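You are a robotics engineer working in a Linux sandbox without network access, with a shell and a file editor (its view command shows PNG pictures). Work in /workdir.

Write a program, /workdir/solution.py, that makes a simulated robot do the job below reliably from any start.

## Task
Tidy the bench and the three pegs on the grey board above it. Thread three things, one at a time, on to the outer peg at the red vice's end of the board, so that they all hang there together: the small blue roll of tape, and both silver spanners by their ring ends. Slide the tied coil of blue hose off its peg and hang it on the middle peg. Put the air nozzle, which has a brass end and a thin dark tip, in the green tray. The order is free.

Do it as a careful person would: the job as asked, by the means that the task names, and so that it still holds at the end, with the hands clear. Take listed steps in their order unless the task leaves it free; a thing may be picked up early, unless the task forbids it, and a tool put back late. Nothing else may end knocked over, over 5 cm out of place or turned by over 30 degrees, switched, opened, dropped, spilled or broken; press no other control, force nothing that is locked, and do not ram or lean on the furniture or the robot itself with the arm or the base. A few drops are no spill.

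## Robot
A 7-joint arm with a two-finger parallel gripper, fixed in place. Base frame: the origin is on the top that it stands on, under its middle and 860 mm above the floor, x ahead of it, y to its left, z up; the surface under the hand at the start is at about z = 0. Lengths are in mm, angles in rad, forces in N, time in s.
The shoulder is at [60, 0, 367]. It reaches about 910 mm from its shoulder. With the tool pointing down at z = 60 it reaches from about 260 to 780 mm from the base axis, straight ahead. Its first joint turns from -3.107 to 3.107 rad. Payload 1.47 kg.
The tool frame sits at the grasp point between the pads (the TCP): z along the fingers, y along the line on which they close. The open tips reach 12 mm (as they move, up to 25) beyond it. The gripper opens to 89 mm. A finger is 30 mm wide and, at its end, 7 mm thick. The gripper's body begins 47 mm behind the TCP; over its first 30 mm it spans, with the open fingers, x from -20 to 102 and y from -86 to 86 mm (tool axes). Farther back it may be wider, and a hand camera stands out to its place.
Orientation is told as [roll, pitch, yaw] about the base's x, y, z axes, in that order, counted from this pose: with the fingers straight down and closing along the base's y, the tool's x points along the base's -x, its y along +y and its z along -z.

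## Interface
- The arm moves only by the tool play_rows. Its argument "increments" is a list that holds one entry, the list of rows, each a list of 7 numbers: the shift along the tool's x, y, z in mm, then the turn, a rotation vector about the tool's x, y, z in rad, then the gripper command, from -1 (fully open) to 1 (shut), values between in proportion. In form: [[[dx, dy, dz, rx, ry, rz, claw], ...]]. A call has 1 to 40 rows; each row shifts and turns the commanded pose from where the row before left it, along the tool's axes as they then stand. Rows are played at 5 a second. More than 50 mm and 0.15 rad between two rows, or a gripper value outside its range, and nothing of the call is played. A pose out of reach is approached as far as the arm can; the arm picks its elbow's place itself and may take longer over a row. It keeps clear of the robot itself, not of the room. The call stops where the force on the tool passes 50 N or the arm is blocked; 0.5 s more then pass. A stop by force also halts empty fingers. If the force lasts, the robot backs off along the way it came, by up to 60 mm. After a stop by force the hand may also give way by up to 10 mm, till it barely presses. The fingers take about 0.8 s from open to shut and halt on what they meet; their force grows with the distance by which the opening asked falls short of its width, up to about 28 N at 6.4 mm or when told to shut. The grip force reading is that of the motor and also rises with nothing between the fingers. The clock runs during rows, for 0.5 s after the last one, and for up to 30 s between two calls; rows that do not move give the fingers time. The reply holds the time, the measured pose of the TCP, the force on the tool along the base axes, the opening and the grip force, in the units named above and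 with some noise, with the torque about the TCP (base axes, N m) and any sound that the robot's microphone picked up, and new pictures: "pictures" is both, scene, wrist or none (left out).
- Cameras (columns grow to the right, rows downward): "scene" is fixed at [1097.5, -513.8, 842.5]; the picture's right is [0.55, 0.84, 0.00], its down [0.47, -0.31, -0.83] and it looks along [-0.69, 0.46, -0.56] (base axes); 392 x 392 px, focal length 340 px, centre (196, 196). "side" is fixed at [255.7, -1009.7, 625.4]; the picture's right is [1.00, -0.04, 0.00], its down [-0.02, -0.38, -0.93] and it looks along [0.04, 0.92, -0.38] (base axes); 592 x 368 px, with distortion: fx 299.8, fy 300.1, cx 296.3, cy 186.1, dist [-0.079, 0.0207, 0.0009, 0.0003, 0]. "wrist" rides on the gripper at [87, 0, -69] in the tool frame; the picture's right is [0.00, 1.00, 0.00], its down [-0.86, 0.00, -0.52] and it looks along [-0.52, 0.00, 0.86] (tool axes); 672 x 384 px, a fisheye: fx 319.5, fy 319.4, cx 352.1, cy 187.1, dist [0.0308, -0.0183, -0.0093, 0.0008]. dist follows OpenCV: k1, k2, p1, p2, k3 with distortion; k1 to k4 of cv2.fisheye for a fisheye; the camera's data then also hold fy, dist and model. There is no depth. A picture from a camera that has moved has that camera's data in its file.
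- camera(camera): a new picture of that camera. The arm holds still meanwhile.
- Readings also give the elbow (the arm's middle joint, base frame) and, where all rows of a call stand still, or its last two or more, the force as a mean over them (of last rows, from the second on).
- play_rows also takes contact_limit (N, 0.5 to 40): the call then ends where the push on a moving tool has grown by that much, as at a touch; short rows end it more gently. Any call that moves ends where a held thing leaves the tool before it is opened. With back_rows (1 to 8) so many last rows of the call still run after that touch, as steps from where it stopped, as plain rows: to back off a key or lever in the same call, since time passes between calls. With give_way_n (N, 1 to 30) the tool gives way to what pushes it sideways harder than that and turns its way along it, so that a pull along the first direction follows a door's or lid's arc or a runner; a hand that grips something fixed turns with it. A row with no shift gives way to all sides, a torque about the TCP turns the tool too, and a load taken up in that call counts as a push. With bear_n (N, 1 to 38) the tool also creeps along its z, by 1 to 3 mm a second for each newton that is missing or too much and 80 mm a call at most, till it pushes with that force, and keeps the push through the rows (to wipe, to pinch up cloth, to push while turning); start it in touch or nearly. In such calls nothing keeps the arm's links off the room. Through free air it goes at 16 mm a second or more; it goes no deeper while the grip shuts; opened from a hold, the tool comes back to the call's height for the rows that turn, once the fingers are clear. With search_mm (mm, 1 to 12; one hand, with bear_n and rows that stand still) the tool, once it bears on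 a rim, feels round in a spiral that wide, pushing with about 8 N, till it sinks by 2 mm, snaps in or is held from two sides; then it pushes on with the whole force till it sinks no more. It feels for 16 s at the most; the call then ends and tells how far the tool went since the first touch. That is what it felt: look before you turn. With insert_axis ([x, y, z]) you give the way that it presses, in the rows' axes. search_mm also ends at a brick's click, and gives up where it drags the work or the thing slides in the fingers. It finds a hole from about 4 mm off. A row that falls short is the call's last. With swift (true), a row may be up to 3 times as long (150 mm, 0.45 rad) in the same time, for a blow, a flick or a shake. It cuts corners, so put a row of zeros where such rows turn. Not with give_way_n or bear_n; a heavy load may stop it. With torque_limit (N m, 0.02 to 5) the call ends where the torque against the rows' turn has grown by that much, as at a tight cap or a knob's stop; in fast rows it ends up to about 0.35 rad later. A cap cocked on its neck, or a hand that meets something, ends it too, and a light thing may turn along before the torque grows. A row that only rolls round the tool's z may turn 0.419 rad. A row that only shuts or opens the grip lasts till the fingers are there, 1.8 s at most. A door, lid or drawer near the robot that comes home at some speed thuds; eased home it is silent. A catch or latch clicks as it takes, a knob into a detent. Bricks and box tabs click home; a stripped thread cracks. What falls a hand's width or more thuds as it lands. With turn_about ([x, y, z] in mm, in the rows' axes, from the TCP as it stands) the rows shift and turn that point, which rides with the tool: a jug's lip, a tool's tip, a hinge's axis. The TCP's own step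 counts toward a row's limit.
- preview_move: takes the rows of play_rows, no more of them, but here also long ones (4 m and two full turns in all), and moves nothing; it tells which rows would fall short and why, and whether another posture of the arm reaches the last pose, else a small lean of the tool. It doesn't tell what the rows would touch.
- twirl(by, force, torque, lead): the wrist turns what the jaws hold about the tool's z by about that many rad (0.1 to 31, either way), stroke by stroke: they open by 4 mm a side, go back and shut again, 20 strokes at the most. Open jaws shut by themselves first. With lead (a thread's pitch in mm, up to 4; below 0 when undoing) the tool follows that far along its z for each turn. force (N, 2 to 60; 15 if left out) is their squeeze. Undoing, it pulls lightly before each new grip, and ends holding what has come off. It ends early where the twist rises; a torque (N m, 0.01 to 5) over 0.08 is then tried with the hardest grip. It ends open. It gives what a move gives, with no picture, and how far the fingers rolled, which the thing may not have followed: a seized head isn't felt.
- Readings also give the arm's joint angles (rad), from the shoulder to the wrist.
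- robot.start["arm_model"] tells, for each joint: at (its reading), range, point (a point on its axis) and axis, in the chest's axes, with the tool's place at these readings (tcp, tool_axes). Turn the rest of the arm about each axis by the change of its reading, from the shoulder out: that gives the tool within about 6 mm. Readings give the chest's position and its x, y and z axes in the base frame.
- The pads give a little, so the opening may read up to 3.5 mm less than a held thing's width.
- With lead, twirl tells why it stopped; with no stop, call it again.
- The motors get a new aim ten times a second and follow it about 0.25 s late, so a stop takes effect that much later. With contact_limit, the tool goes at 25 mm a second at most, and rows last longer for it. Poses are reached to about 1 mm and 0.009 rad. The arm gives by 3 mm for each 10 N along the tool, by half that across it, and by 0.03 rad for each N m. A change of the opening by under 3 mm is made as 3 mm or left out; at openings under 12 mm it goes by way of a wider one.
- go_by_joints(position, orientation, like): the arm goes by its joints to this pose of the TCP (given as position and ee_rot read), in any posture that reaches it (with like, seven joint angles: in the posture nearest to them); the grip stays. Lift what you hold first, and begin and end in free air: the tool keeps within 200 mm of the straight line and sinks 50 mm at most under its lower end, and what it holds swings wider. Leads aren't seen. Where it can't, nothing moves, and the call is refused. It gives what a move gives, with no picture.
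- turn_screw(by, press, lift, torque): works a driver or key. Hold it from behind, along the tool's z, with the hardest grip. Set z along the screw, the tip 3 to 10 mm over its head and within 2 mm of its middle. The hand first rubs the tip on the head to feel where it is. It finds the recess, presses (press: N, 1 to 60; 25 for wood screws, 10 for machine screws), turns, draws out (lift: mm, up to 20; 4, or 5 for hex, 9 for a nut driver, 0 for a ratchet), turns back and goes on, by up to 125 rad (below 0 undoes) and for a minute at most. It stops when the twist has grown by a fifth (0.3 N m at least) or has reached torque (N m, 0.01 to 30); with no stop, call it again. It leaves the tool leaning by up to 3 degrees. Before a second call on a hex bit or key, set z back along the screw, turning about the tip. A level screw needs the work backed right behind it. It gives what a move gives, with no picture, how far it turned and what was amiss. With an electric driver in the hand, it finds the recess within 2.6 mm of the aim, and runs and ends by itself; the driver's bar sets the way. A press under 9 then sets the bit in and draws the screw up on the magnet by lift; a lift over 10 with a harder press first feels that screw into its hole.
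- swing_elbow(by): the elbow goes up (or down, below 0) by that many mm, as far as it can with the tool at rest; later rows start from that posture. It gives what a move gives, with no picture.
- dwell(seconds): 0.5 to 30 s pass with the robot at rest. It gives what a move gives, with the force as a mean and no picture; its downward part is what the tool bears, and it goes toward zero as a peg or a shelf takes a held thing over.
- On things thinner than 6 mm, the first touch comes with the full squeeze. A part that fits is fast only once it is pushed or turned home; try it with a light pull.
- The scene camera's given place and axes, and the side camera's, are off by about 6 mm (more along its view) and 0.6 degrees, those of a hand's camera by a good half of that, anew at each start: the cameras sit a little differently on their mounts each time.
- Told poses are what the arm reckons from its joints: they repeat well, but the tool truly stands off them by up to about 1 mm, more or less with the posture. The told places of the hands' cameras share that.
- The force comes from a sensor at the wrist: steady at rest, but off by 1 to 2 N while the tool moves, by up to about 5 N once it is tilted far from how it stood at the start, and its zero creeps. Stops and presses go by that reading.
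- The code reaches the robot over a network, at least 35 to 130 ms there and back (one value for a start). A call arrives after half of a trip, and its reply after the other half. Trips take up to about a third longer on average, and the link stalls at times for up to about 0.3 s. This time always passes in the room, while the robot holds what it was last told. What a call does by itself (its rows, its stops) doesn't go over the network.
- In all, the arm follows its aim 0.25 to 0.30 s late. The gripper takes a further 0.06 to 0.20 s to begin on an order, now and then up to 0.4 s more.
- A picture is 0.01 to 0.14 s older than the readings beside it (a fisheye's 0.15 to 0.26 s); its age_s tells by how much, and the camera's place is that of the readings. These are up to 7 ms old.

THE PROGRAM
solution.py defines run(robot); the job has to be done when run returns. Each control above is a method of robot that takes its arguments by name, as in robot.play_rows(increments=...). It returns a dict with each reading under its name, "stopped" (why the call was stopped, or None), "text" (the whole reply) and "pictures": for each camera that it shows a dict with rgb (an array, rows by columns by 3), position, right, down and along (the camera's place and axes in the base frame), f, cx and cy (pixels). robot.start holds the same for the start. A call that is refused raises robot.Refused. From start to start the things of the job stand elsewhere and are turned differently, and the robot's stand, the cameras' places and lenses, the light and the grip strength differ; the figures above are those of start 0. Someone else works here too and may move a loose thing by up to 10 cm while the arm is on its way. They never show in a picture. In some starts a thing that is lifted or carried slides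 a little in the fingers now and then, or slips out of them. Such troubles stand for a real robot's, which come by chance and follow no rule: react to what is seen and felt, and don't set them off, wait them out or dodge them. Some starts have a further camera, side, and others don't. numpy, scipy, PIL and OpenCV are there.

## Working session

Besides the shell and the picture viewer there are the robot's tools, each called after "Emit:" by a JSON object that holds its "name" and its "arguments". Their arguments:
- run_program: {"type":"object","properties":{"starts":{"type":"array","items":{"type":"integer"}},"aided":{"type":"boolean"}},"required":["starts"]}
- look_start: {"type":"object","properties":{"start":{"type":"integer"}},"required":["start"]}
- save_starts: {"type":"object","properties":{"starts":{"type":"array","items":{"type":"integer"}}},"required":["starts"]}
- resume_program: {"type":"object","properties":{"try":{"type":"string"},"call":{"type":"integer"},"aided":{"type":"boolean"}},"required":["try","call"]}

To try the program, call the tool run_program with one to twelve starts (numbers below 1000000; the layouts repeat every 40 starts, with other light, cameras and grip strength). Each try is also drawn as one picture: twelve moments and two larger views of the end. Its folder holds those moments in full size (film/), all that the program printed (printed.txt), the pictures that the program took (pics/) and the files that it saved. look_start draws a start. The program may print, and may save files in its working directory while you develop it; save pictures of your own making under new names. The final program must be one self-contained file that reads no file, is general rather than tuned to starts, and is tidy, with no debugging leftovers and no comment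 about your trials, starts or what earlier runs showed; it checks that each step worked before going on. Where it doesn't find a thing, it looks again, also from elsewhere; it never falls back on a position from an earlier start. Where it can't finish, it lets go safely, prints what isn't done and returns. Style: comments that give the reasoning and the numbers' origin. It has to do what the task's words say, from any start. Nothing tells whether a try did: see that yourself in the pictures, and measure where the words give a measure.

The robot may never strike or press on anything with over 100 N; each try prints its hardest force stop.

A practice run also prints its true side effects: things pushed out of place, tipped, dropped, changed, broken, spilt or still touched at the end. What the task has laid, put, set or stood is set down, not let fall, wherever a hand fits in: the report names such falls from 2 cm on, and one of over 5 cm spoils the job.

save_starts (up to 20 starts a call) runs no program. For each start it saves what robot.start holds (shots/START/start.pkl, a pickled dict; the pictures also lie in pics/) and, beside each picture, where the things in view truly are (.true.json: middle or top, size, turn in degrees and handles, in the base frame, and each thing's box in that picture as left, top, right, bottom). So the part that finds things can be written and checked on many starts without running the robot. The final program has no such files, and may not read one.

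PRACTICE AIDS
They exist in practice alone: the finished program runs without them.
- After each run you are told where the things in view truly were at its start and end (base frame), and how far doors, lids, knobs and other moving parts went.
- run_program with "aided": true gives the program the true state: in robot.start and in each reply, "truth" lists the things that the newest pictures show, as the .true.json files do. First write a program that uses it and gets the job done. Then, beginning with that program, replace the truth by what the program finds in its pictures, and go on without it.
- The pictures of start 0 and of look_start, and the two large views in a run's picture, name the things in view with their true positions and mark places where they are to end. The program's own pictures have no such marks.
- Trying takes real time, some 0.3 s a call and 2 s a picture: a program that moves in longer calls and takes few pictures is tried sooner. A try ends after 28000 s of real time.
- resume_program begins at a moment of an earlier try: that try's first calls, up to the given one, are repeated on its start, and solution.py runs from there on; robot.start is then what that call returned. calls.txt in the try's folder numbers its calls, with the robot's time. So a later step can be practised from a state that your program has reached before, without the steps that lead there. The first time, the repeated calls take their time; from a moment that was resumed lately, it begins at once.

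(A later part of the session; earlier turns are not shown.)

```bash
cd /workdir; ls; wc -l src/*; cat src/10_head.py src/20_model.py src/30_arm.py
```

```text
__pycache__
dev
pics
runs
shots
solution.py
src
start0
   92 src/10_head.py
  121 src/20_model.py
  171 src/30_arm.py
  117 src/40_view.py
  188 src/50_board.py
  278 src/60_bench.py
  129 src/70_grips.py
  601 src/80_job.py
 1697 total
"""Tidies the bench: moves the hose coil, hangs the spanners and the tape, puts the nozzle in the tray.

Everything is found with the hand's camera. Lengths are in mm, angles in rad unless a name or a
comment says degrees, forces in N. The sizes of things were measured in rectified pictures.
"""
import itertools

import cv2
import numpy as np
from scipy import ndimage, optimize
from scipy.spatial.transform import Rotation

UP = np.array([0.0, 0.0, 1.0])
TOOL_AT_ZERO = np.diag([-1.0, 1.0, -1.0])  # the tool's axes where roll, pitch and yaw read zero
DEG = np.pi / 180


class Failed(Exception):
    """A step did not work; its text says what was seen or felt."""


class Missing(Failed):
    """A thing was looked for everywhere and not found."""


# ---------------------------------------------------------------------------------- geometry

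def unit(v):
    v = np.asarray(v, float)
    return v / np.linalg.norm(v, axis=-1, keepdims=True)


def heading(angle):
    return np.array([np.cos(angle), np.sin(angle), 0.0])


def bearing(v):
    return np.arctan2(v[1], v[0])


def turn(vector):
    return Rotation.from_rotvec(vector).as_matrix()


def turn_between(a, b):
    """The rotation vector, in the axes a, that brings a to b."""
    return Rotation.from_matrix(a.T @ b).as_rotvec()


def tool_axes(z, x):
    """The tool's axes (as columns) with the fingers along z and the camera on the side of x."""
    z = unit(z)
    x = unit(x - z * np.dot(x, z))
    return np.column_stack([x, np.cross(z, x), z])


def roll_pitch_yaw(axes):
    """The tool's orientation as the robot takes it; the roll is what remains, so a level tool is no trouble."""
    m = axes @ TOOL_AT_ZERO
    yaw, pitch = bearing(m[:, 0]), np.arctan2(-m[2, 0], np.hypot(m[0, 0], m[1, 0]))
    rest = turn([0, -pitch, 0]) @ turn([0, 0, -yaw]) @ m
    return [float(np.arctan2(rest[2, 1], rest[1, 1])), float(pitch), float(yaw)]


def compose(a, b):
    """The pose b, given in the frame a, in the frame that a is given in; a pose is (position, axes)."""
    return a[0] + a[1] @ b[0], a[1] @ b[1]


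def invert(pose):
    return -pose[1].T @ pose[0], pose[1].T


def moved(pose, shift):
    return pose[0] + shift, pose[1]


def between(a, b, step, angle):
    """Poses from a (left out) to b in a straight line, at most step and angle apart."""
    shift, spin = b[0] - a[0], turn_between(a[1], b[1])
    n = max(1, int(np.ceil(max(np.linalg.norm(shift) / step, np.linalg.norm(spin) / angle))))
    return [(a[0] + shift * k / n, a[1] @ turn(spin * k / n)) for k in range(1, n + 1)]


def through(poses, step, angle):
    return [pose for a, b in zip(poses, poses[1:]) for pose in between(a, b, step, angle)]


def circle(centre, radius, e1, e2, n=48):
    a = np.arange(n)[:, None] * 2 * np.pi / n
    return centre + radius * (np.cos(a) * e1 + np.sin(a) * e2)


# ------------------------------------------------------------------------- the robot's shape

OPEN = 88.8           # the widest opening, as it reads
TRANSIT_Z = 250.0     # the tallest thing on the bench, the gauge's column, ends about 25 mm lower
PLATE = np.array([[-140.0, -120.0, 62.0], [140.0, 220.0, 106.0]])  # the robot's own base plate
MAST = np.array([-100.0, 180.0])                                   # and its own camera mast


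def tip_reach(opening):
    """How far the fingertips stand beyond the TCP; felt on a flat top at these openings."""
    return float(np.interp(opening, [0, 13, 27, 45, 62, OPEN], [24.4, 25.3, 25.3, 23.6, 20.9, 12.3]))


def hand_spheres(opening):
    """The hand as spheres (x, y, z, radius in the tool frame): fingers, links, body, camera."""
    tip, half = tip_reach(opening), opening / 2
    knuckle_y = np.interp(opening, [0, 44, OPEN], [46, 60, 75])
    knuckle_z = np.interp(opening, [0, 44, OPEN], [-42, -52, -68])
    spheres = [(-42, 0, -92, 19), (-42, 0, -110, 19), (92, 0, -83, 20), (60, 0, -106, 12), (0, 0, -76, 27)]
    for s in (-1, 1):
        for x in (-11, 0, 11):
            spheres += [(x, s * (half + 3.5), tip - 4, 4), (x * 0.8, s * (half + 7), tip - 17, 7),
                        (x * 0.8, s * (half + 7), tip - 32, 7)]
        spheres += [(0, s * (half + 11), tip - 50, 14), (0, s * knuckle_y, knuckle_z, 12),
                    (0, s * (half + 11 + knuckle_y) / 2, (tip - 50 + knuckle_z) / 2, 12),
                    (0, s * 27, -76, 27), (0, s * 16, -118, 35), (15, s * 43, -58, 10), (-15, s * 43, -58, 10)]
    return np.array(spheres, float)


def clear_of_stand(centres, radii):
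    """How far spheres stay from the robot's plate, foot, column and mast."""
    x, y, z = np.moveaxis(centres, -1, 0)
    plate = np.linalg.norm(centres - np.clip(centres, PLATE[0], PLATE[1]), axis=-1)
    foot = np.hypot(np.maximum(np.hypot(x, y) - 100, 0), np.maximum(z - PLATE[0, 2], 0))
    column = np.hypot(np.hypot(x - 60, y), np.maximum(z - 367, 0)) - 48
    from_mast = np.hypot(x - MAST[0], y - MAST[1])
    mast = np.minimum(np.hypot(from_mast, np.maximum(z - 830, 0)) - 32, np.hypot(from_mast, z - 870) - 65)
    return np.minimum.reduce([plate, foot, column, mast]) - radii


class Kinematics:
    """The arm's model; every method takes many postures at once."""

    SHOULDER = slice(0, 4)    # spheres that turn on the column
    UPPER_ARM = slice(0, 10)
    FOREARM = slice(10, 15)
    WRIST = 15                # this sphere and all after it ride with the wrist or the hand
    HAND = 19

    def __init__(self, start):
        model = start["arm_model"]
        chest, origin = np.array(start["chest axes"]).T, np.array(start["chest position"])
        self.at = np.array(model["at"])
        self.axes = unit(np.array(model["axis"]) @ chest.T)
        self.points = np.array(model["point"]) @ chest.T + origin
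        self.tcp = chest @ model["tcp"] + origin
        self.tool = chest @ np.array(model["tool_axes"]).T
        self.shoulder = self.points[1]
        self.low, self.high = np.array(model["range"]).T + [[0.06], [-0.06]]
        self.low[3] = 0.56  # the elbow is straight at 0.40; nearer to that the arm follows rows badly
        self.cross = np.array([np.cross(np.eye(3), axis) for axis in self.axes])

    def forward(self, q):
        """The TCP, the tool's axes, and each joint's axis and a point on it."""
        q = np.atleast_2d(q)
        rotation, shift = np.tile(np.eye(3), (len(q), 1, 1)), np.zeros((len(q), 3))
        axes, points = [], []
        for j, k in enumerate(self.cross):
            axes.append(rotation @ self.axes[j])
            points.append(rotation @ self.points[j] + shift)
            a = (q[:, j] - self.at[j])[:, None, None]
            rotation = rotation @ (np.eye(3) + np.sin(a) * k + (1 - np.cos(a)) * (k @ k))
            shift = points[-1] - rotation @ self.points[j]
        return rotation @ self.tcp + shift, rotation @ self.tool, np.array(axes), np.array(points)

    def inverse(self, pose, q, rounds):
        """Least-norm steps toward the pose, as the arm itself takes them; also tells which arrive."""
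        for _ in range(rounds):
            tcp, tool, axes, points = self.forward(q)
            spin = Rotation.from_matrix(pose[1] @ tool.transpose(0, 2, 1)).as_rotvec()
            error = np.hstack([(pose[0] - tcp) / 300, spin])  # 300 mm weigh as much as 1 rad
            jacobian = np.concatenate([np.cross(axes, tcp - points) / 300, axes], 2).transpose(1, 0, 2)
            damped = jacobian.transpose(0, 2, 1) @ jacobian + 2e-4 * np.eye(6)
            step = (jacobian @ np.linalg.solve(damped, error[..., None]))[..., 0]
            step /= np.maximum(1, 2 * np.abs(step).max(1, keepdims=True))
            q = np.clip(q + step, self.low, self.high)
        return q, np.linalg.norm(error, axis=1) < 3e-3

    def spheres(self, q, hand):
        """Centres and radii of spheres that cover the moving links and the hand."""
        tcp, tool, a, p = self.forward(q)
        shoulder, elbow, wrist = p[1], p[3], p[4]
        knee = wrist - 280 * a[4]
        links = [(shoulder + along * a[2] + aside * a[1], r) for along, aside, r in
                 ((0, 80, 45), (60, 80, 45), (110, 55, 48), (150, 10, 46), (215, 0, 48))]
        links += [(elbow, 48), (elbow - 80 * a[3], 46), ((elbow + knee) / 2 - 80 * a[3], 46),
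                  (knee - 70 * a[3], 46), (knee, 46)]
        links += [(wrist - back * a[4] - aside * a[5], r) for back, aside, r in
                  ((220, 0, 43), (160, 0, 42), (100, 25, 40), (50, 50, 38), (0, 50, 40))]
        links += [(wrist, 42)] + [(tcp - back * tool[:, :, 2], 41) for back in (260, 210, 165)]
        centres = np.concatenate([np.stack([c for c, _ in links], 1),
                                  tcp[:, None] + hand[:, :3] @ tool.transpose(0, 2, 1)], 1)
        return centres, np.concatenate([[r for _, r in links], hand[:, 3]])

    def clearance(self, q, hand, room):
        """The least gap of each posture to the robot itself and to the room."""
        centres, radii = self.spheres(q, hand)

        def gap(a, b):
            apart = np.linalg.norm(centres[:, a, None] - centres[:, None, b], axis=-1)
            return (apart - radii[a, None] - radii[b]).min((1, 2))

        moving = slice(self.SHOULDER.stop, None)
        return np.minimum.reduce([
            clear_of_stand(centres[:, moving], radii[moving]).min(1),
            room(centres[:, moving], radii[moving]).min(1),
            gap(slice(self.FOREARM.start + 1, None), self.SHOULDER),
            gap(slice(self.WRIST, None), self.UPPER_ARM),
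            gap(slice(self.HAND, None), self.FOREARM) + 10])  # these two are built to pass closely


# ------------------------------------------------------------------------------------ moving

NO_LOAD = np.zeros((0, 4))


class Arm:
    """Moves the robot and remembers its last reading."""

    def __init__(self, robot):
        self.robot = robot
        self.reading = robot.start
        self.model = Kinematics(robot.start)
        self.random = np.random.default_rng(0)
        self.claw = -1.0
        self.load = NO_LOAD   # spheres round what the hand carries
        self.bumps = []       # where the tool was bound for when it met something in what seemed free air

    @property
    def pose(self):
        angles = Rotation.from_euler("xyz", self.reading["ee_rot"])
        return np.array(self.reading["position"], float), angles.as_matrix() @ TOOL_AT_ZERO

    @property
    def joints(self):
        return np.array(self.reading["joint angles"], float)

    @property
    def opening(self):
        return self.reading["width"]

    @property
    def force(self):
        return np.array(self.reading["force"], float)

    def hand(self):
        return np.vstack([hand_spheres(self.opening), self.load])

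    def play(self, rows, **options):
        """Plays the rows; returns why they were stopped, or None."""
        for first in range(0, len(rows), 40):
            self.reading = self.robot.play_rows(increments=[rows[first:first + 40]], **options)
            if self.reading["stopped"]:
                return self.reading["stopped"]
        return None

    def follow(self, poses, step=30.0, angle=0.12, **options):
        """Goes through the poses in straight lines; a row lasts 0.2 s, so step sets the speed."""
        rows, (position, axes) = [], self.pose
        for to, to_axes in through([self.pose] + list(poses), step, angle):
            rows.append([*map(float, axes.T @ (to - position)), *map(float, turn_between(axes, to_axes)), self.claw])
            position, axes = to, to_axes
        return self.play(rows, **options)

    def go(self, poses, **options):
        """As follow, through what should be free air."""
        stopped = self.follow(poses, **options)
        if stopped:
            raise Failed(stopped)
        if np.linalg.norm(self.pose[0] - poses[-1][0]) > 8:
            raise Failed("the arm fell short of its aim")

    def retrace(self, path, **options):
        """Goes back to the start of a path from wherever on it the tool stands."""
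        def off(k):
            a, b = path[k][0], path[k + 1][0]
            share = np.clip((self.pose[0] - a) @ (b - a) / max((b - a) @ (b - a), 1e-6), 0, 1)
            return np.linalg.norm(a + share * (b - a) - self.pose[0])

        self.go(path[min(range(len(path) - 1), key=off)::-1], **options)

    def touch(self, shift, step, limit):
        """Creeps by that shift; True if it met something on the way."""
        return bool(self.follow([moved(self.pose, shift)], step=step, contact_limit=limit))

    def rest(self, **options):
        self.play([[0.0] * 6 + [self.claw]], **options)

    def set_opening(self, opening):
        self.claw = float(np.clip(1 - 2 * opening / OPEN, -1, 1))
        self.rest()
        return self.opening

    def postures(self, poses, room, hand=None, seeds=120):
        """Ways to go through the poses in straight lines, best first.

        Each is (cost, posture at the first pose, posture at the last). They are solved at the last pose, the
        hardest one, and traced back from there.
        """
        model, hand = self.model, self.hand() if hand is None else hand
        q = self.random.uniform(model.low, model.high, (seeds, 7))
        q[:seeds // 4] = np.clip(self.joints + self.random.normal(0, 0.4, (seeds // 4, 7)), model.low, model.high)
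        q[0] = self.joints
        q, alive = model.inverse(poses[-1], q, 40)
        q = last = q[alive]
        gap, slack, jerk = np.full(len(q), np.inf), np.full(len(q), np.inf), np.zeros(len(q))
        for pose in [poses[-1]] + through(poses[::-1], 30, 0.12):
            if not len(q):
                return []
            before = q
            q, alive = model.inverse(pose, q, 4)
            gap = np.minimum(gap, model.clearance(q, hand, room))
            slack = np.minimum(slack, np.minimum(q - model.low, model.high - q).min(1))
            jerk = np.maximum(jerk, np.abs(q - before).max(1))  # large near a singular posture
            alive &= (gap > 0) & (slack > 1e-3)
            q, last, gap, slack, jerk = (x[alive] for x in (q, last, gap, slack, jerk))
        if not len(q):
            return []
        elbow_z = model.forward(q)[3][3][:, 2]
        cost = (0.25 * np.linalg.norm(q - self.joints, axis=1) + np.maximum(0, 40 - gap) / 15
                + 6 * np.maximum(0, 0.25 - slack) + 6 * np.maximum(0, jerk - 0.2) - elbow_z / 200)
        return [(cost[i], q[i], last[i]) for i in np.argsort(cost)]

    def route(self, goal, room):
        """Postures that lead to the goal by straight lines in joint space, or None."""
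        model, hand, here = self.model, self.hand(), self.joints
        ends = model.clearance(np.array([here, goal]), hand, room)

        def free(a, b):
            q = np.linspace(a, b, int(np.abs(b - a).max() / 0.05) + 2)
            # 20 mm of gap are asked for, less only while leaving or nearing a tight end.
            need = np.minimum(20, np.minimum(ends[0] - 3 + 40 * np.abs(q - here).max(1),
                                             ends[1] - 3 + 40 * np.abs(q - goal).max(1)))
            return (model.clearance(q, hand, room) > need).all()

        if free(here, goal):
            return [goal]
        vias = here + self.random.uniform(0, 1, (600, 1)) * (goal - here)
        vias += self.random.normal(0, 1, (600, 7)) * self.random.uniform(0.15, 0.9, (600, 1))
        vias = np.clip(vias, model.low, model.high)
        vias = vias[model.clearance(vias, hand, room) > 35]
        vias = vias[np.argsort(np.linalg.norm(vias - here, axis=1) + np.linalg.norm(vias - goal, axis=1))]
        leaving, nearing = [], []
        for via in vias[:60]:
            leaves, nears = free(here, via), free(via, goal)
            if leaves and nears:
                return [via, goal]
            leaving += [via] * bool(leaves)
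            nearing += [via] * bool(nears)
        for a, b in itertools.product(leaving[:6], nearing[:6]):
            if free(a, b):
                return [a, b, goal]
        return None

    def swing(self, goal):
        """Goes along a straight line in joint space; False if the arm refuses or strays from it.

        Over a long step go_by_joints may choose another posture and sweep wide, so the steps are short.
        """
        for q in np.linspace(self.joints, goal, int(np.abs(goal - self.joints).max() / 0.35) + 2)[1:]:
            tcp, tool = (x[0] for x in self.model.forward(q)[:2])
            try:
                self.reading = self.robot.go_by_joints(position=tcp.tolist(), orientation=roll_pitch_yaw(tool),
                                                       like=q.tolist())
            except self.robot.Refused:
                return False
            if self.reading["stopped"]:
                if self.opening > 3:  # nothing has slipped out, so something stood in the way
                    self.bumps.append(tcp)
                raise Failed(self.reading["stopped"])
            if np.abs(self.joints - q).max() > 0.4:
                return False
        return True

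    def travel(self, postures, room):
        """Goes to the first of these postures that a free route leads to; False if there is none."""
        for _, goal, _ in postures[:24:3]:
            route = self.route(goal, room)
            if route and all(self.swing(q) for q in route):
                return True
        return False
```

```bash
cd /workdir; cat src/40_view.py src/50_board.py
```

```text
# ---------------------------------------------------------------------------------- pictures

CAMERA = np.array([87.0, 0.0, -69.0])  # the hand camera's place in the tool frame


def chroma(rgb):
    """Brightness, greenness and blueness as logarithms: shade shifts only the first, a cast all alike."""
    r, g, b = np.moveaxis(np.log(rgb + 6.0), -1, 0)  # the 6 keeps the grain of dark parts small
    return g, g - (r + b) / 2, b - r


class View:
    """A picture of the hand's fisheye camera, with the tool's pose and opening at that time."""

    def __init__(self, picture, pose, opening, mount, cast):
        self.picture, self.pose, self.opening = picture, pose, opening
        self.rgb = picture["rgb"].astype(np.float32)
        self.focal = np.array([picture["f"], picture["fy"]])
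        self.centre = np.array([picture["cx"], picture["cy"]])
        self.light, green, blue = chroma(cv2.GaussianBlur(self.rgb, (0, 0), 0.7))
        self.green, self.blue = green - np.float32(cast[0]), blue - np.float32(cast[1])
        self.remount(mount)

    def remount(self, mount):
        """Corrects the told place of the camera by a shift and a turn in the tool's axes."""
        u, _, v = np.linalg.svd(np.array([self.picture[k] for k in ("right", "down", "along")]))
        self.position = self.picture["position"] + self.pose[1] @ mount[:3]
        self.axes = u @ v @ turn(self.pose[1] @ mount[3:]).T

    def stretch(self, angle):
        k, a = self.picture["dist"], angle * angle
        return 1 + a * (k[0] + a * (k[1] + a * (k[2] + a * k[3])))

    def project(self, points):
        q = (points - self.position) @ self.axes.T
        radius = np.hypot(q[..., 0], q[..., 1]) + 1e-9
        angle = np.minimum(np.arctan2(radius, q[..., 2]), 1.35)  # beyond the lens's circle anyway
        return self.centre + self.focal * q[..., :2] * (angle * self.stretch(angle) / radius)[..., None]

    def rays(self, pixels):
        xy = (np.asarray(pixels, float) - self.centre) / self.focal
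        angle = radius = np.linalg.norm(xy, axis=-1, keepdims=True) + 1e-9
        for _ in range(6):
            angle = radius / self.stretch(np.minimum(angle, 1.35))
        return np.concatenate([np.sin(angle) * xy / radius, np.cos(angle)], -1) @ self.axes

    def on_plane(self, pixels, point, normal):
        rays = self.rays(pixels)
        return self.position + rays * (np.dot(point - self.position, normal) / (rays @ normal))[..., None]

    def sample(self, image, points):
        """The values of an image of this view's size where the points show; zero outside it."""
        pixels = self.project(points).astype(np.float32)
        values = cv2.remap(image, pixels.reshape(-1, *pixels.shape[-2:]), None, cv2.INTER_LINEAR)
        return values.reshape(pixels.shape[:-1] + image.shape[2:])

    def of_tool(self, points):
        return self.pose[0] + points @ self.pose[1].T

    def scale(self, point):
        """Pixels to a mm at that point."""
        return self.focal[0] / np.linalg.norm(point - self.position)

    def shows(self):
        """1 where the picture shows the room, 0 on the hand and outside the lens's circle."""
        mask = np.zeros(self.light.shape, np.uint8)
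        cv2.circle(mask, tuple(int(c) for c in self.centre), int(1.06 * self.focal[0]), 1, -1)
        for *centre, radius in hand_spheres(self.opening):
            if centre[0] < 30:  # the camera does not see itself; 4 mm are added for its unknown mount
                point = self.of_tool(np.array(centre))
                cv2.circle(mask, tuple(int(c) for c in self.project(point)), int((radius + 4) * self.scale(point)), 0, -1)
        return mask.astype(np.float32)


def colour_cast(picture, pose, opening):
    """The greenness and blueness of the fingers' pads, which are a neutral grey."""
    view = View(picture, pose, opening, np.zeros(6), (0, 0))
    pads = view.of_tool(np.array([[x, side * opening / 2, z] for x in range(-9, 10, 2)
                                  for side in (-1, 1) for z in range(-24, 5, 2)]))
    return np.median(view.sample(view.green, pads)), np.median(view.sample(view.blue, pads))


class Eye:
    """Takes the hand camera's pictures and keeps what is known of its mount and colours."""

    def __init__(self, arm):
        self.arm, self.mount = arm, np.zeros(6)
        self.cast = colour_cast(arm.reading["pictures"]["wrist"], arm.pose, arm.opening)

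    def last(self):
        return View(self.arm.reading["pictures"]["wrist"], self.arm.pose, self.arm.opening, self.mount, self.cast)

    def look(self):
        self.arm.rest(pictures="wrist")  # a picture is up to 0.26 s old, so the arm first comes to rest
        return self.last()


def camera_pose(place, azimuth, pitch):
    """The tool's pose with its camera at that place, uppermost, and the fingers that far below level."""
    axes = turn(UP * azimuth) @ turn([0, pitch, 0]) @ tool_axes(heading(0), UP)
    return place - axes @ CAMERA, axes


def ramp(values, zero, one):
    return np.clip((values - zero) / (one - zero), 0, 1).astype(np.float32)


def peak(scores):
    """The highest score and its place (column, row), refined by a parabola in each direction."""
    row, column = np.unravel_index(np.argmax(scores), scores.shape)
    place = []
    for line, i in ((scores[row], column), (scores[:, column], row)):
        a, b, c = line[i - 1:i + 2] if 0 < i < len(line) - 1 else (0, 1, 0)
        place.append(i + 0.5 * (a - c) / min(a - 2 * b + c, -1e-9))
    return float(scores[row, column]), np.array(place)


# ----------------------------------------------------------------- finding the coil and pegs

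COIL_RADIUS = 61.0        # to the middle of its bundle of turns
COIL_SAG = 54.0           # from a peg's axis down to the centre of the coil on it
ROD_RADIUS = 3.0          # a peg is a round rod,
ROD_LENGTH = 70.0         # level for this long from the board to its bend,
TIP_LENGTH = 15.0         # with a tip
TIP_SLOPE = 37 * DEG      # that is turned up


def hose_pixels(view):
    """The hose is the bluest thing about: 0.95 to 1.4, against 0.15 for the board."""
    return (view.blue > 0.6) & (view.shows() > 0)


def miss_circle(view, rays, centre, normal, radius):
    """By how far each ray passes the circle, and at which of its 120 points."""
    across = unit(np.cross(normal, UP))
    points = circle(centre, radius, across, np.cross(normal, across), 120) - view.position
    squared = (points ** 2).sum(1) - (rays @ points.T) ** 2
    return np.sqrt(np.maximum(squared.min(1), 1e-6)), squared.argmin(1)


def fit_coil(sightings, centre, yaw):
    """Fits an upright ring to rays of hose; gives its centre, its normal's bearing and how much of it shows."""
    def misses(x):
        return [miss_circle(view, rays, x[:3], heading(x[3]), COIL_RADIUS) for view, rays in sightings]

    fit = optimize.least_squares(lambda x: np.concatenate([m for m, _ in misses(x)]), [*centre, yaw],
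                                 loss="cauchy", f_scale=8.0, x_scale=[1, 1, 1, 0.02], diff_step=1e-4, max_nfev=40)
    miss, where = (np.concatenate(part) for part in zip(*misses(fit.x)))
    shown = len(set(where[miss < 8] // 4)) / 30
    return fit.x[:3], fit.x[3], shown * np.mean(miss < 8)


def hose_rays(view, mask):
    pixels = np.argwhere(mask)[:, ::-1]
    return view.rays(pixels[::max(1, len(pixels) // 400)])


def find_coil(view):
    """The coil's centre and the level direction into the board behind it, or None."""
    hose = hose_pixels(view)
    closed = cv2.dilate(hose.astype(np.uint8), np.ones((13, 13), np.uint8))  # bridges the ties
    contours, tree = cv2.findContours(closed, cv2.RETR_CCOMP, cv2.CHAIN_APPROX_NONE)
    best = (0.8, None)
    for contour, (_, _, _, parent) in zip(contours, tree[0] if contours else []):
        if parent < 0 or cv2.contourArea(contour) < 500:
            continue
        rim = cv2.drawContours(np.zeros_like(closed), [contour], 0, 1, 44)
        rays = hose_rays(view, hose & (rim > 0))
        middle = unit(view.rays(contour[:, 0]).mean(0))
        centre = view.position + middle * COIL_RADIUS / np.percentile(np.linalg.norm(rays - middle, axis=1), 90)
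        for guess in (-0.7, 0.0, 0.7):
            at, yaw, quality = fit_coil([(view, rays)], centre, bearing(middle) + guess)
            into = heading(yaw) * np.sign(heading(yaw) @ middle)
            # Through the coil shows the bluish grey board, and it hangs well above the bench.
            behind = view.sample(view.blue, circle(at, 30, np.cross(into, UP), UP))
            if quality > best[0] and at[2] > 200 and abs(np.median(behind) - 0.13) < 0.15:
                best = (quality, (at, into))
    return best[1]


def refit_coil(views, centre, into, within=16):
    """The coil again, from the hose that shows near where it is thought to be."""
    sightings = []
    for view in views:
        rays = hose_rays(view, hose_pixels(view))
        rays = rays[miss_circle(view, rays, centre, into, COIL_RADIUS)[0] < within] if len(rays) else rays
        if len(rays) > 40:
            sightings.append((view, rays))
    if not sightings:
        return centre, into, 0.0
    centre, yaw, quality = fit_coil(sightings, centre, bearing(into))
    return centre, heading(yaw), quality


def off_the_board(view):
    """0 on the plain board, 1 on what differs from it in brightness or, like bare steel, in hue."""
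    light, _, blue = chroma(cv2.medianBlur(view.picture["rgb"], 61).astype(np.float32))
    warmer = cv2.GaussianBlur(blue - chroma(view.rgb)[2], (0, 0), 1.2)
    return np.maximum(ramp(np.abs(view.light - light), 0.04, 0.24), ramp(warmer, 0.04, 0.13))


def tip_direction(into):
    return -into * np.cos(TIP_SLOPE) + UP * np.sin(TIP_SLOPE)


def match_peg(view, odd, bend, into, within, rod=30.0):
    """Where the bend of a peg shows, by the outline of its tip and that much rod; and a score of up to 1."""
    across = np.cross(into, UP)
    at = view.project(bend)
    half = int(1.3 * (rod + 8) * view.scale(bend)) + 6

    def outline(radius, longer):
        image = np.zeros((8 * half + 4, 8 * half + 4), np.uint8)  # drawn four times as fine
        for axis, length in ((into, rod), (tip_direction(into), TIP_LENGTH + longer)):
            rims = [circle(end, radius, across, np.cross(axis, across), 20) for end in (bend, bend + axis * length)]
            corners = (view.project(np.vstack(rims)) - at + half + 0.5) * 4 - 0.5
            cv2.fillConvexPoly(image, cv2.convexHull(np.round(corners * 16).astype(np.int32)), 255, shift=4)
        return cv2.resize(image, None, fx=0.25, fy=0.25, interpolation=cv2.INTER_AREA).astype(np.float32)

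    inside = outline(ROD_RADIUS, 0)
    beside = outline(2 * ROD_RADIUS, ROD_RADIUS) - inside
    reach = int(within * view.scale(bend)) + 2
    if not (0 <= at[0] < odd.shape[1] and 0 <= at[1] < odd.shape[0]):
        return 0.0, at
    window = cv2.getRectSubPix(odd, (2 * (half + reach) + 1,) * 2, tuple(map(float, at)))
    score, place = peak(cv2.matchTemplate(window, inside / inside.sum() - beside / beside.sum(), cv2.TM_CCORR))
    return score, at + place - reach


def pegs_beside(views, coil, into):
    """Rough bends of the free pegs on either side of the coil, nearest first.

    The rods are level, so in a level plane at their height they show as bars at the same place
    from every viewpoint.
    """
    across = np.cross(into, UP)
    steps, depths, heights = np.arange(-440.0, 441, 2), np.arange(-80.0, 111, 2), np.arange(40.0, 71, 2)
    grid = coil + heights[:, None, None, None] * UP + depths[:, None, None] * into + steps[:, None] * across
    seen = np.minimum.reduce([view.sample(off_the_board(view) * view.shows(), grid) for view in views])
    bars = ndimage.uniform_filter(seen, (1, 31, 3))
    bars -= np.maximum(np.roll(bars, 7, 2), np.roll(bars, -7, 2))
    bars[:, :, np.abs(steps) < COIL_RADIUS + 25] = 0
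    along = bars.max((0, 1))
    found = []
    for k in np.flatnonzero((along > 0.45) & (along == ndimage.maximum_filter1d(along, 41))):
        i, j = np.unravel_index(np.argmax(bars[:, :, k]), bars.shape[:2])
        found.append(grid[i, j, k] - into * 42)  # the bar's middle is this far from the bend
    return sorted(found, key=lambda bend: np.linalg.norm(bend - coil))


def fit_pegs(views, bends, into, mount):
    """Fits two pegs' bends to the views, and with them the camera's mount unless that is given.

    Gives the bends, the way into the board, the mount and, for each peg, its misses in mm in the views that showed it.
    """
    odd = [off_the_board(view) for view in views]
    # The mount is said to be off by some 3.5 mm and 0.35 degrees.
    spread = np.repeat([3.5, 0.35 * DEG], 3) * (1 if mount is None else 1e-3)
    bends, given = np.array(bends), np.zeros(6) if mount is None else mount
    mount = given
    for within, rod in ((16, 55.0), (5, 30.0), (3, 30.0)):
        sightings = []
        for (view, image), k in itertools.product(zip(views, odd), range(len(bends))):
            view.remount(mount)
            score, pixel = match_peg(view, image, bends[k], into, within, rod)
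            if score > 0.45:
                sightings.append((view, k, pixel))

        def misses(x):
            for view in views:
                view.remount(given + x[:6] * spread)
            at = x[6:].reshape(-1, 3)
            return np.array([(view.project(at[k]) - pixel) / view.scale(at[k]) for view, k, pixel in sightings])

        def cost(x):  # a sighting is good to 0.4 mm; the last part only holds a peg that nothing showed
            return np.concatenate([misses(x).ravel() / 0.4, x[:6], (x[6:] - bends.ravel()) / 50])

        x = optimize.least_squares(cost, np.concatenate([(mount - given) / spread, bends.ravel()]), loss="soft_l1", f_scale=2).x
        off = [np.linalg.norm(miss) for miss in misses(x)]
        bends, mount = x[6:].reshape(-1, 3), given + x[:6] * spread
        into = unit(np.cross(UP, bends[-1] - bends[0]))  * np.sign(np.cross(UP, bends[-1] - bends[0]) @ into)
    return bends, into, mount, [[o for o, s in zip(off, sightings) if s[1] == k] for k in range(len(bends))]



class Board:
    """The bends of the three pegs, the coil's own first, and the level direction into the board."""

    def __init__(self, bends, into):
        self.bends, self.into = np.array(bends), into
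        self.across = np.cross(into, UP) * np.sign(np.cross(into, UP) @ (bends[-1] - bends[0]))

    def gaps(self, centres, near):
        """Distances to the board and its pegs; unless near, also to all that may hang on them."""
        axes = np.column_stack([self.across, self.into, UP])
        points, pegs = (centres - self.bends[0]) @ axes, (self.bends - self.bends[0]) @ axes
        # An air line comes down about 200 mm beyond the coil's peg and 30 mm before the bends.
        gaps = [np.hypot(np.maximum(points[..., 0] + 170, 0), np.maximum(-60 - points[..., 1], 0))]
        if near:
            boxes = [(peg + [-3, -15, -3], peg + [3, ROD_LENGTH, 12]) for peg in pegs]
        else:
            boxes = [([-75, -15, -175], pegs[-1] + [75, ROD_LENGTH, 20])]
        gaps += [np.linalg.norm(points - np.clip(points, *box), axis=-1) for box in boxes]
        return np.minimum.reduce(gaps + [(ROD_LENGTH if near else 30) - points[..., 1]])
```

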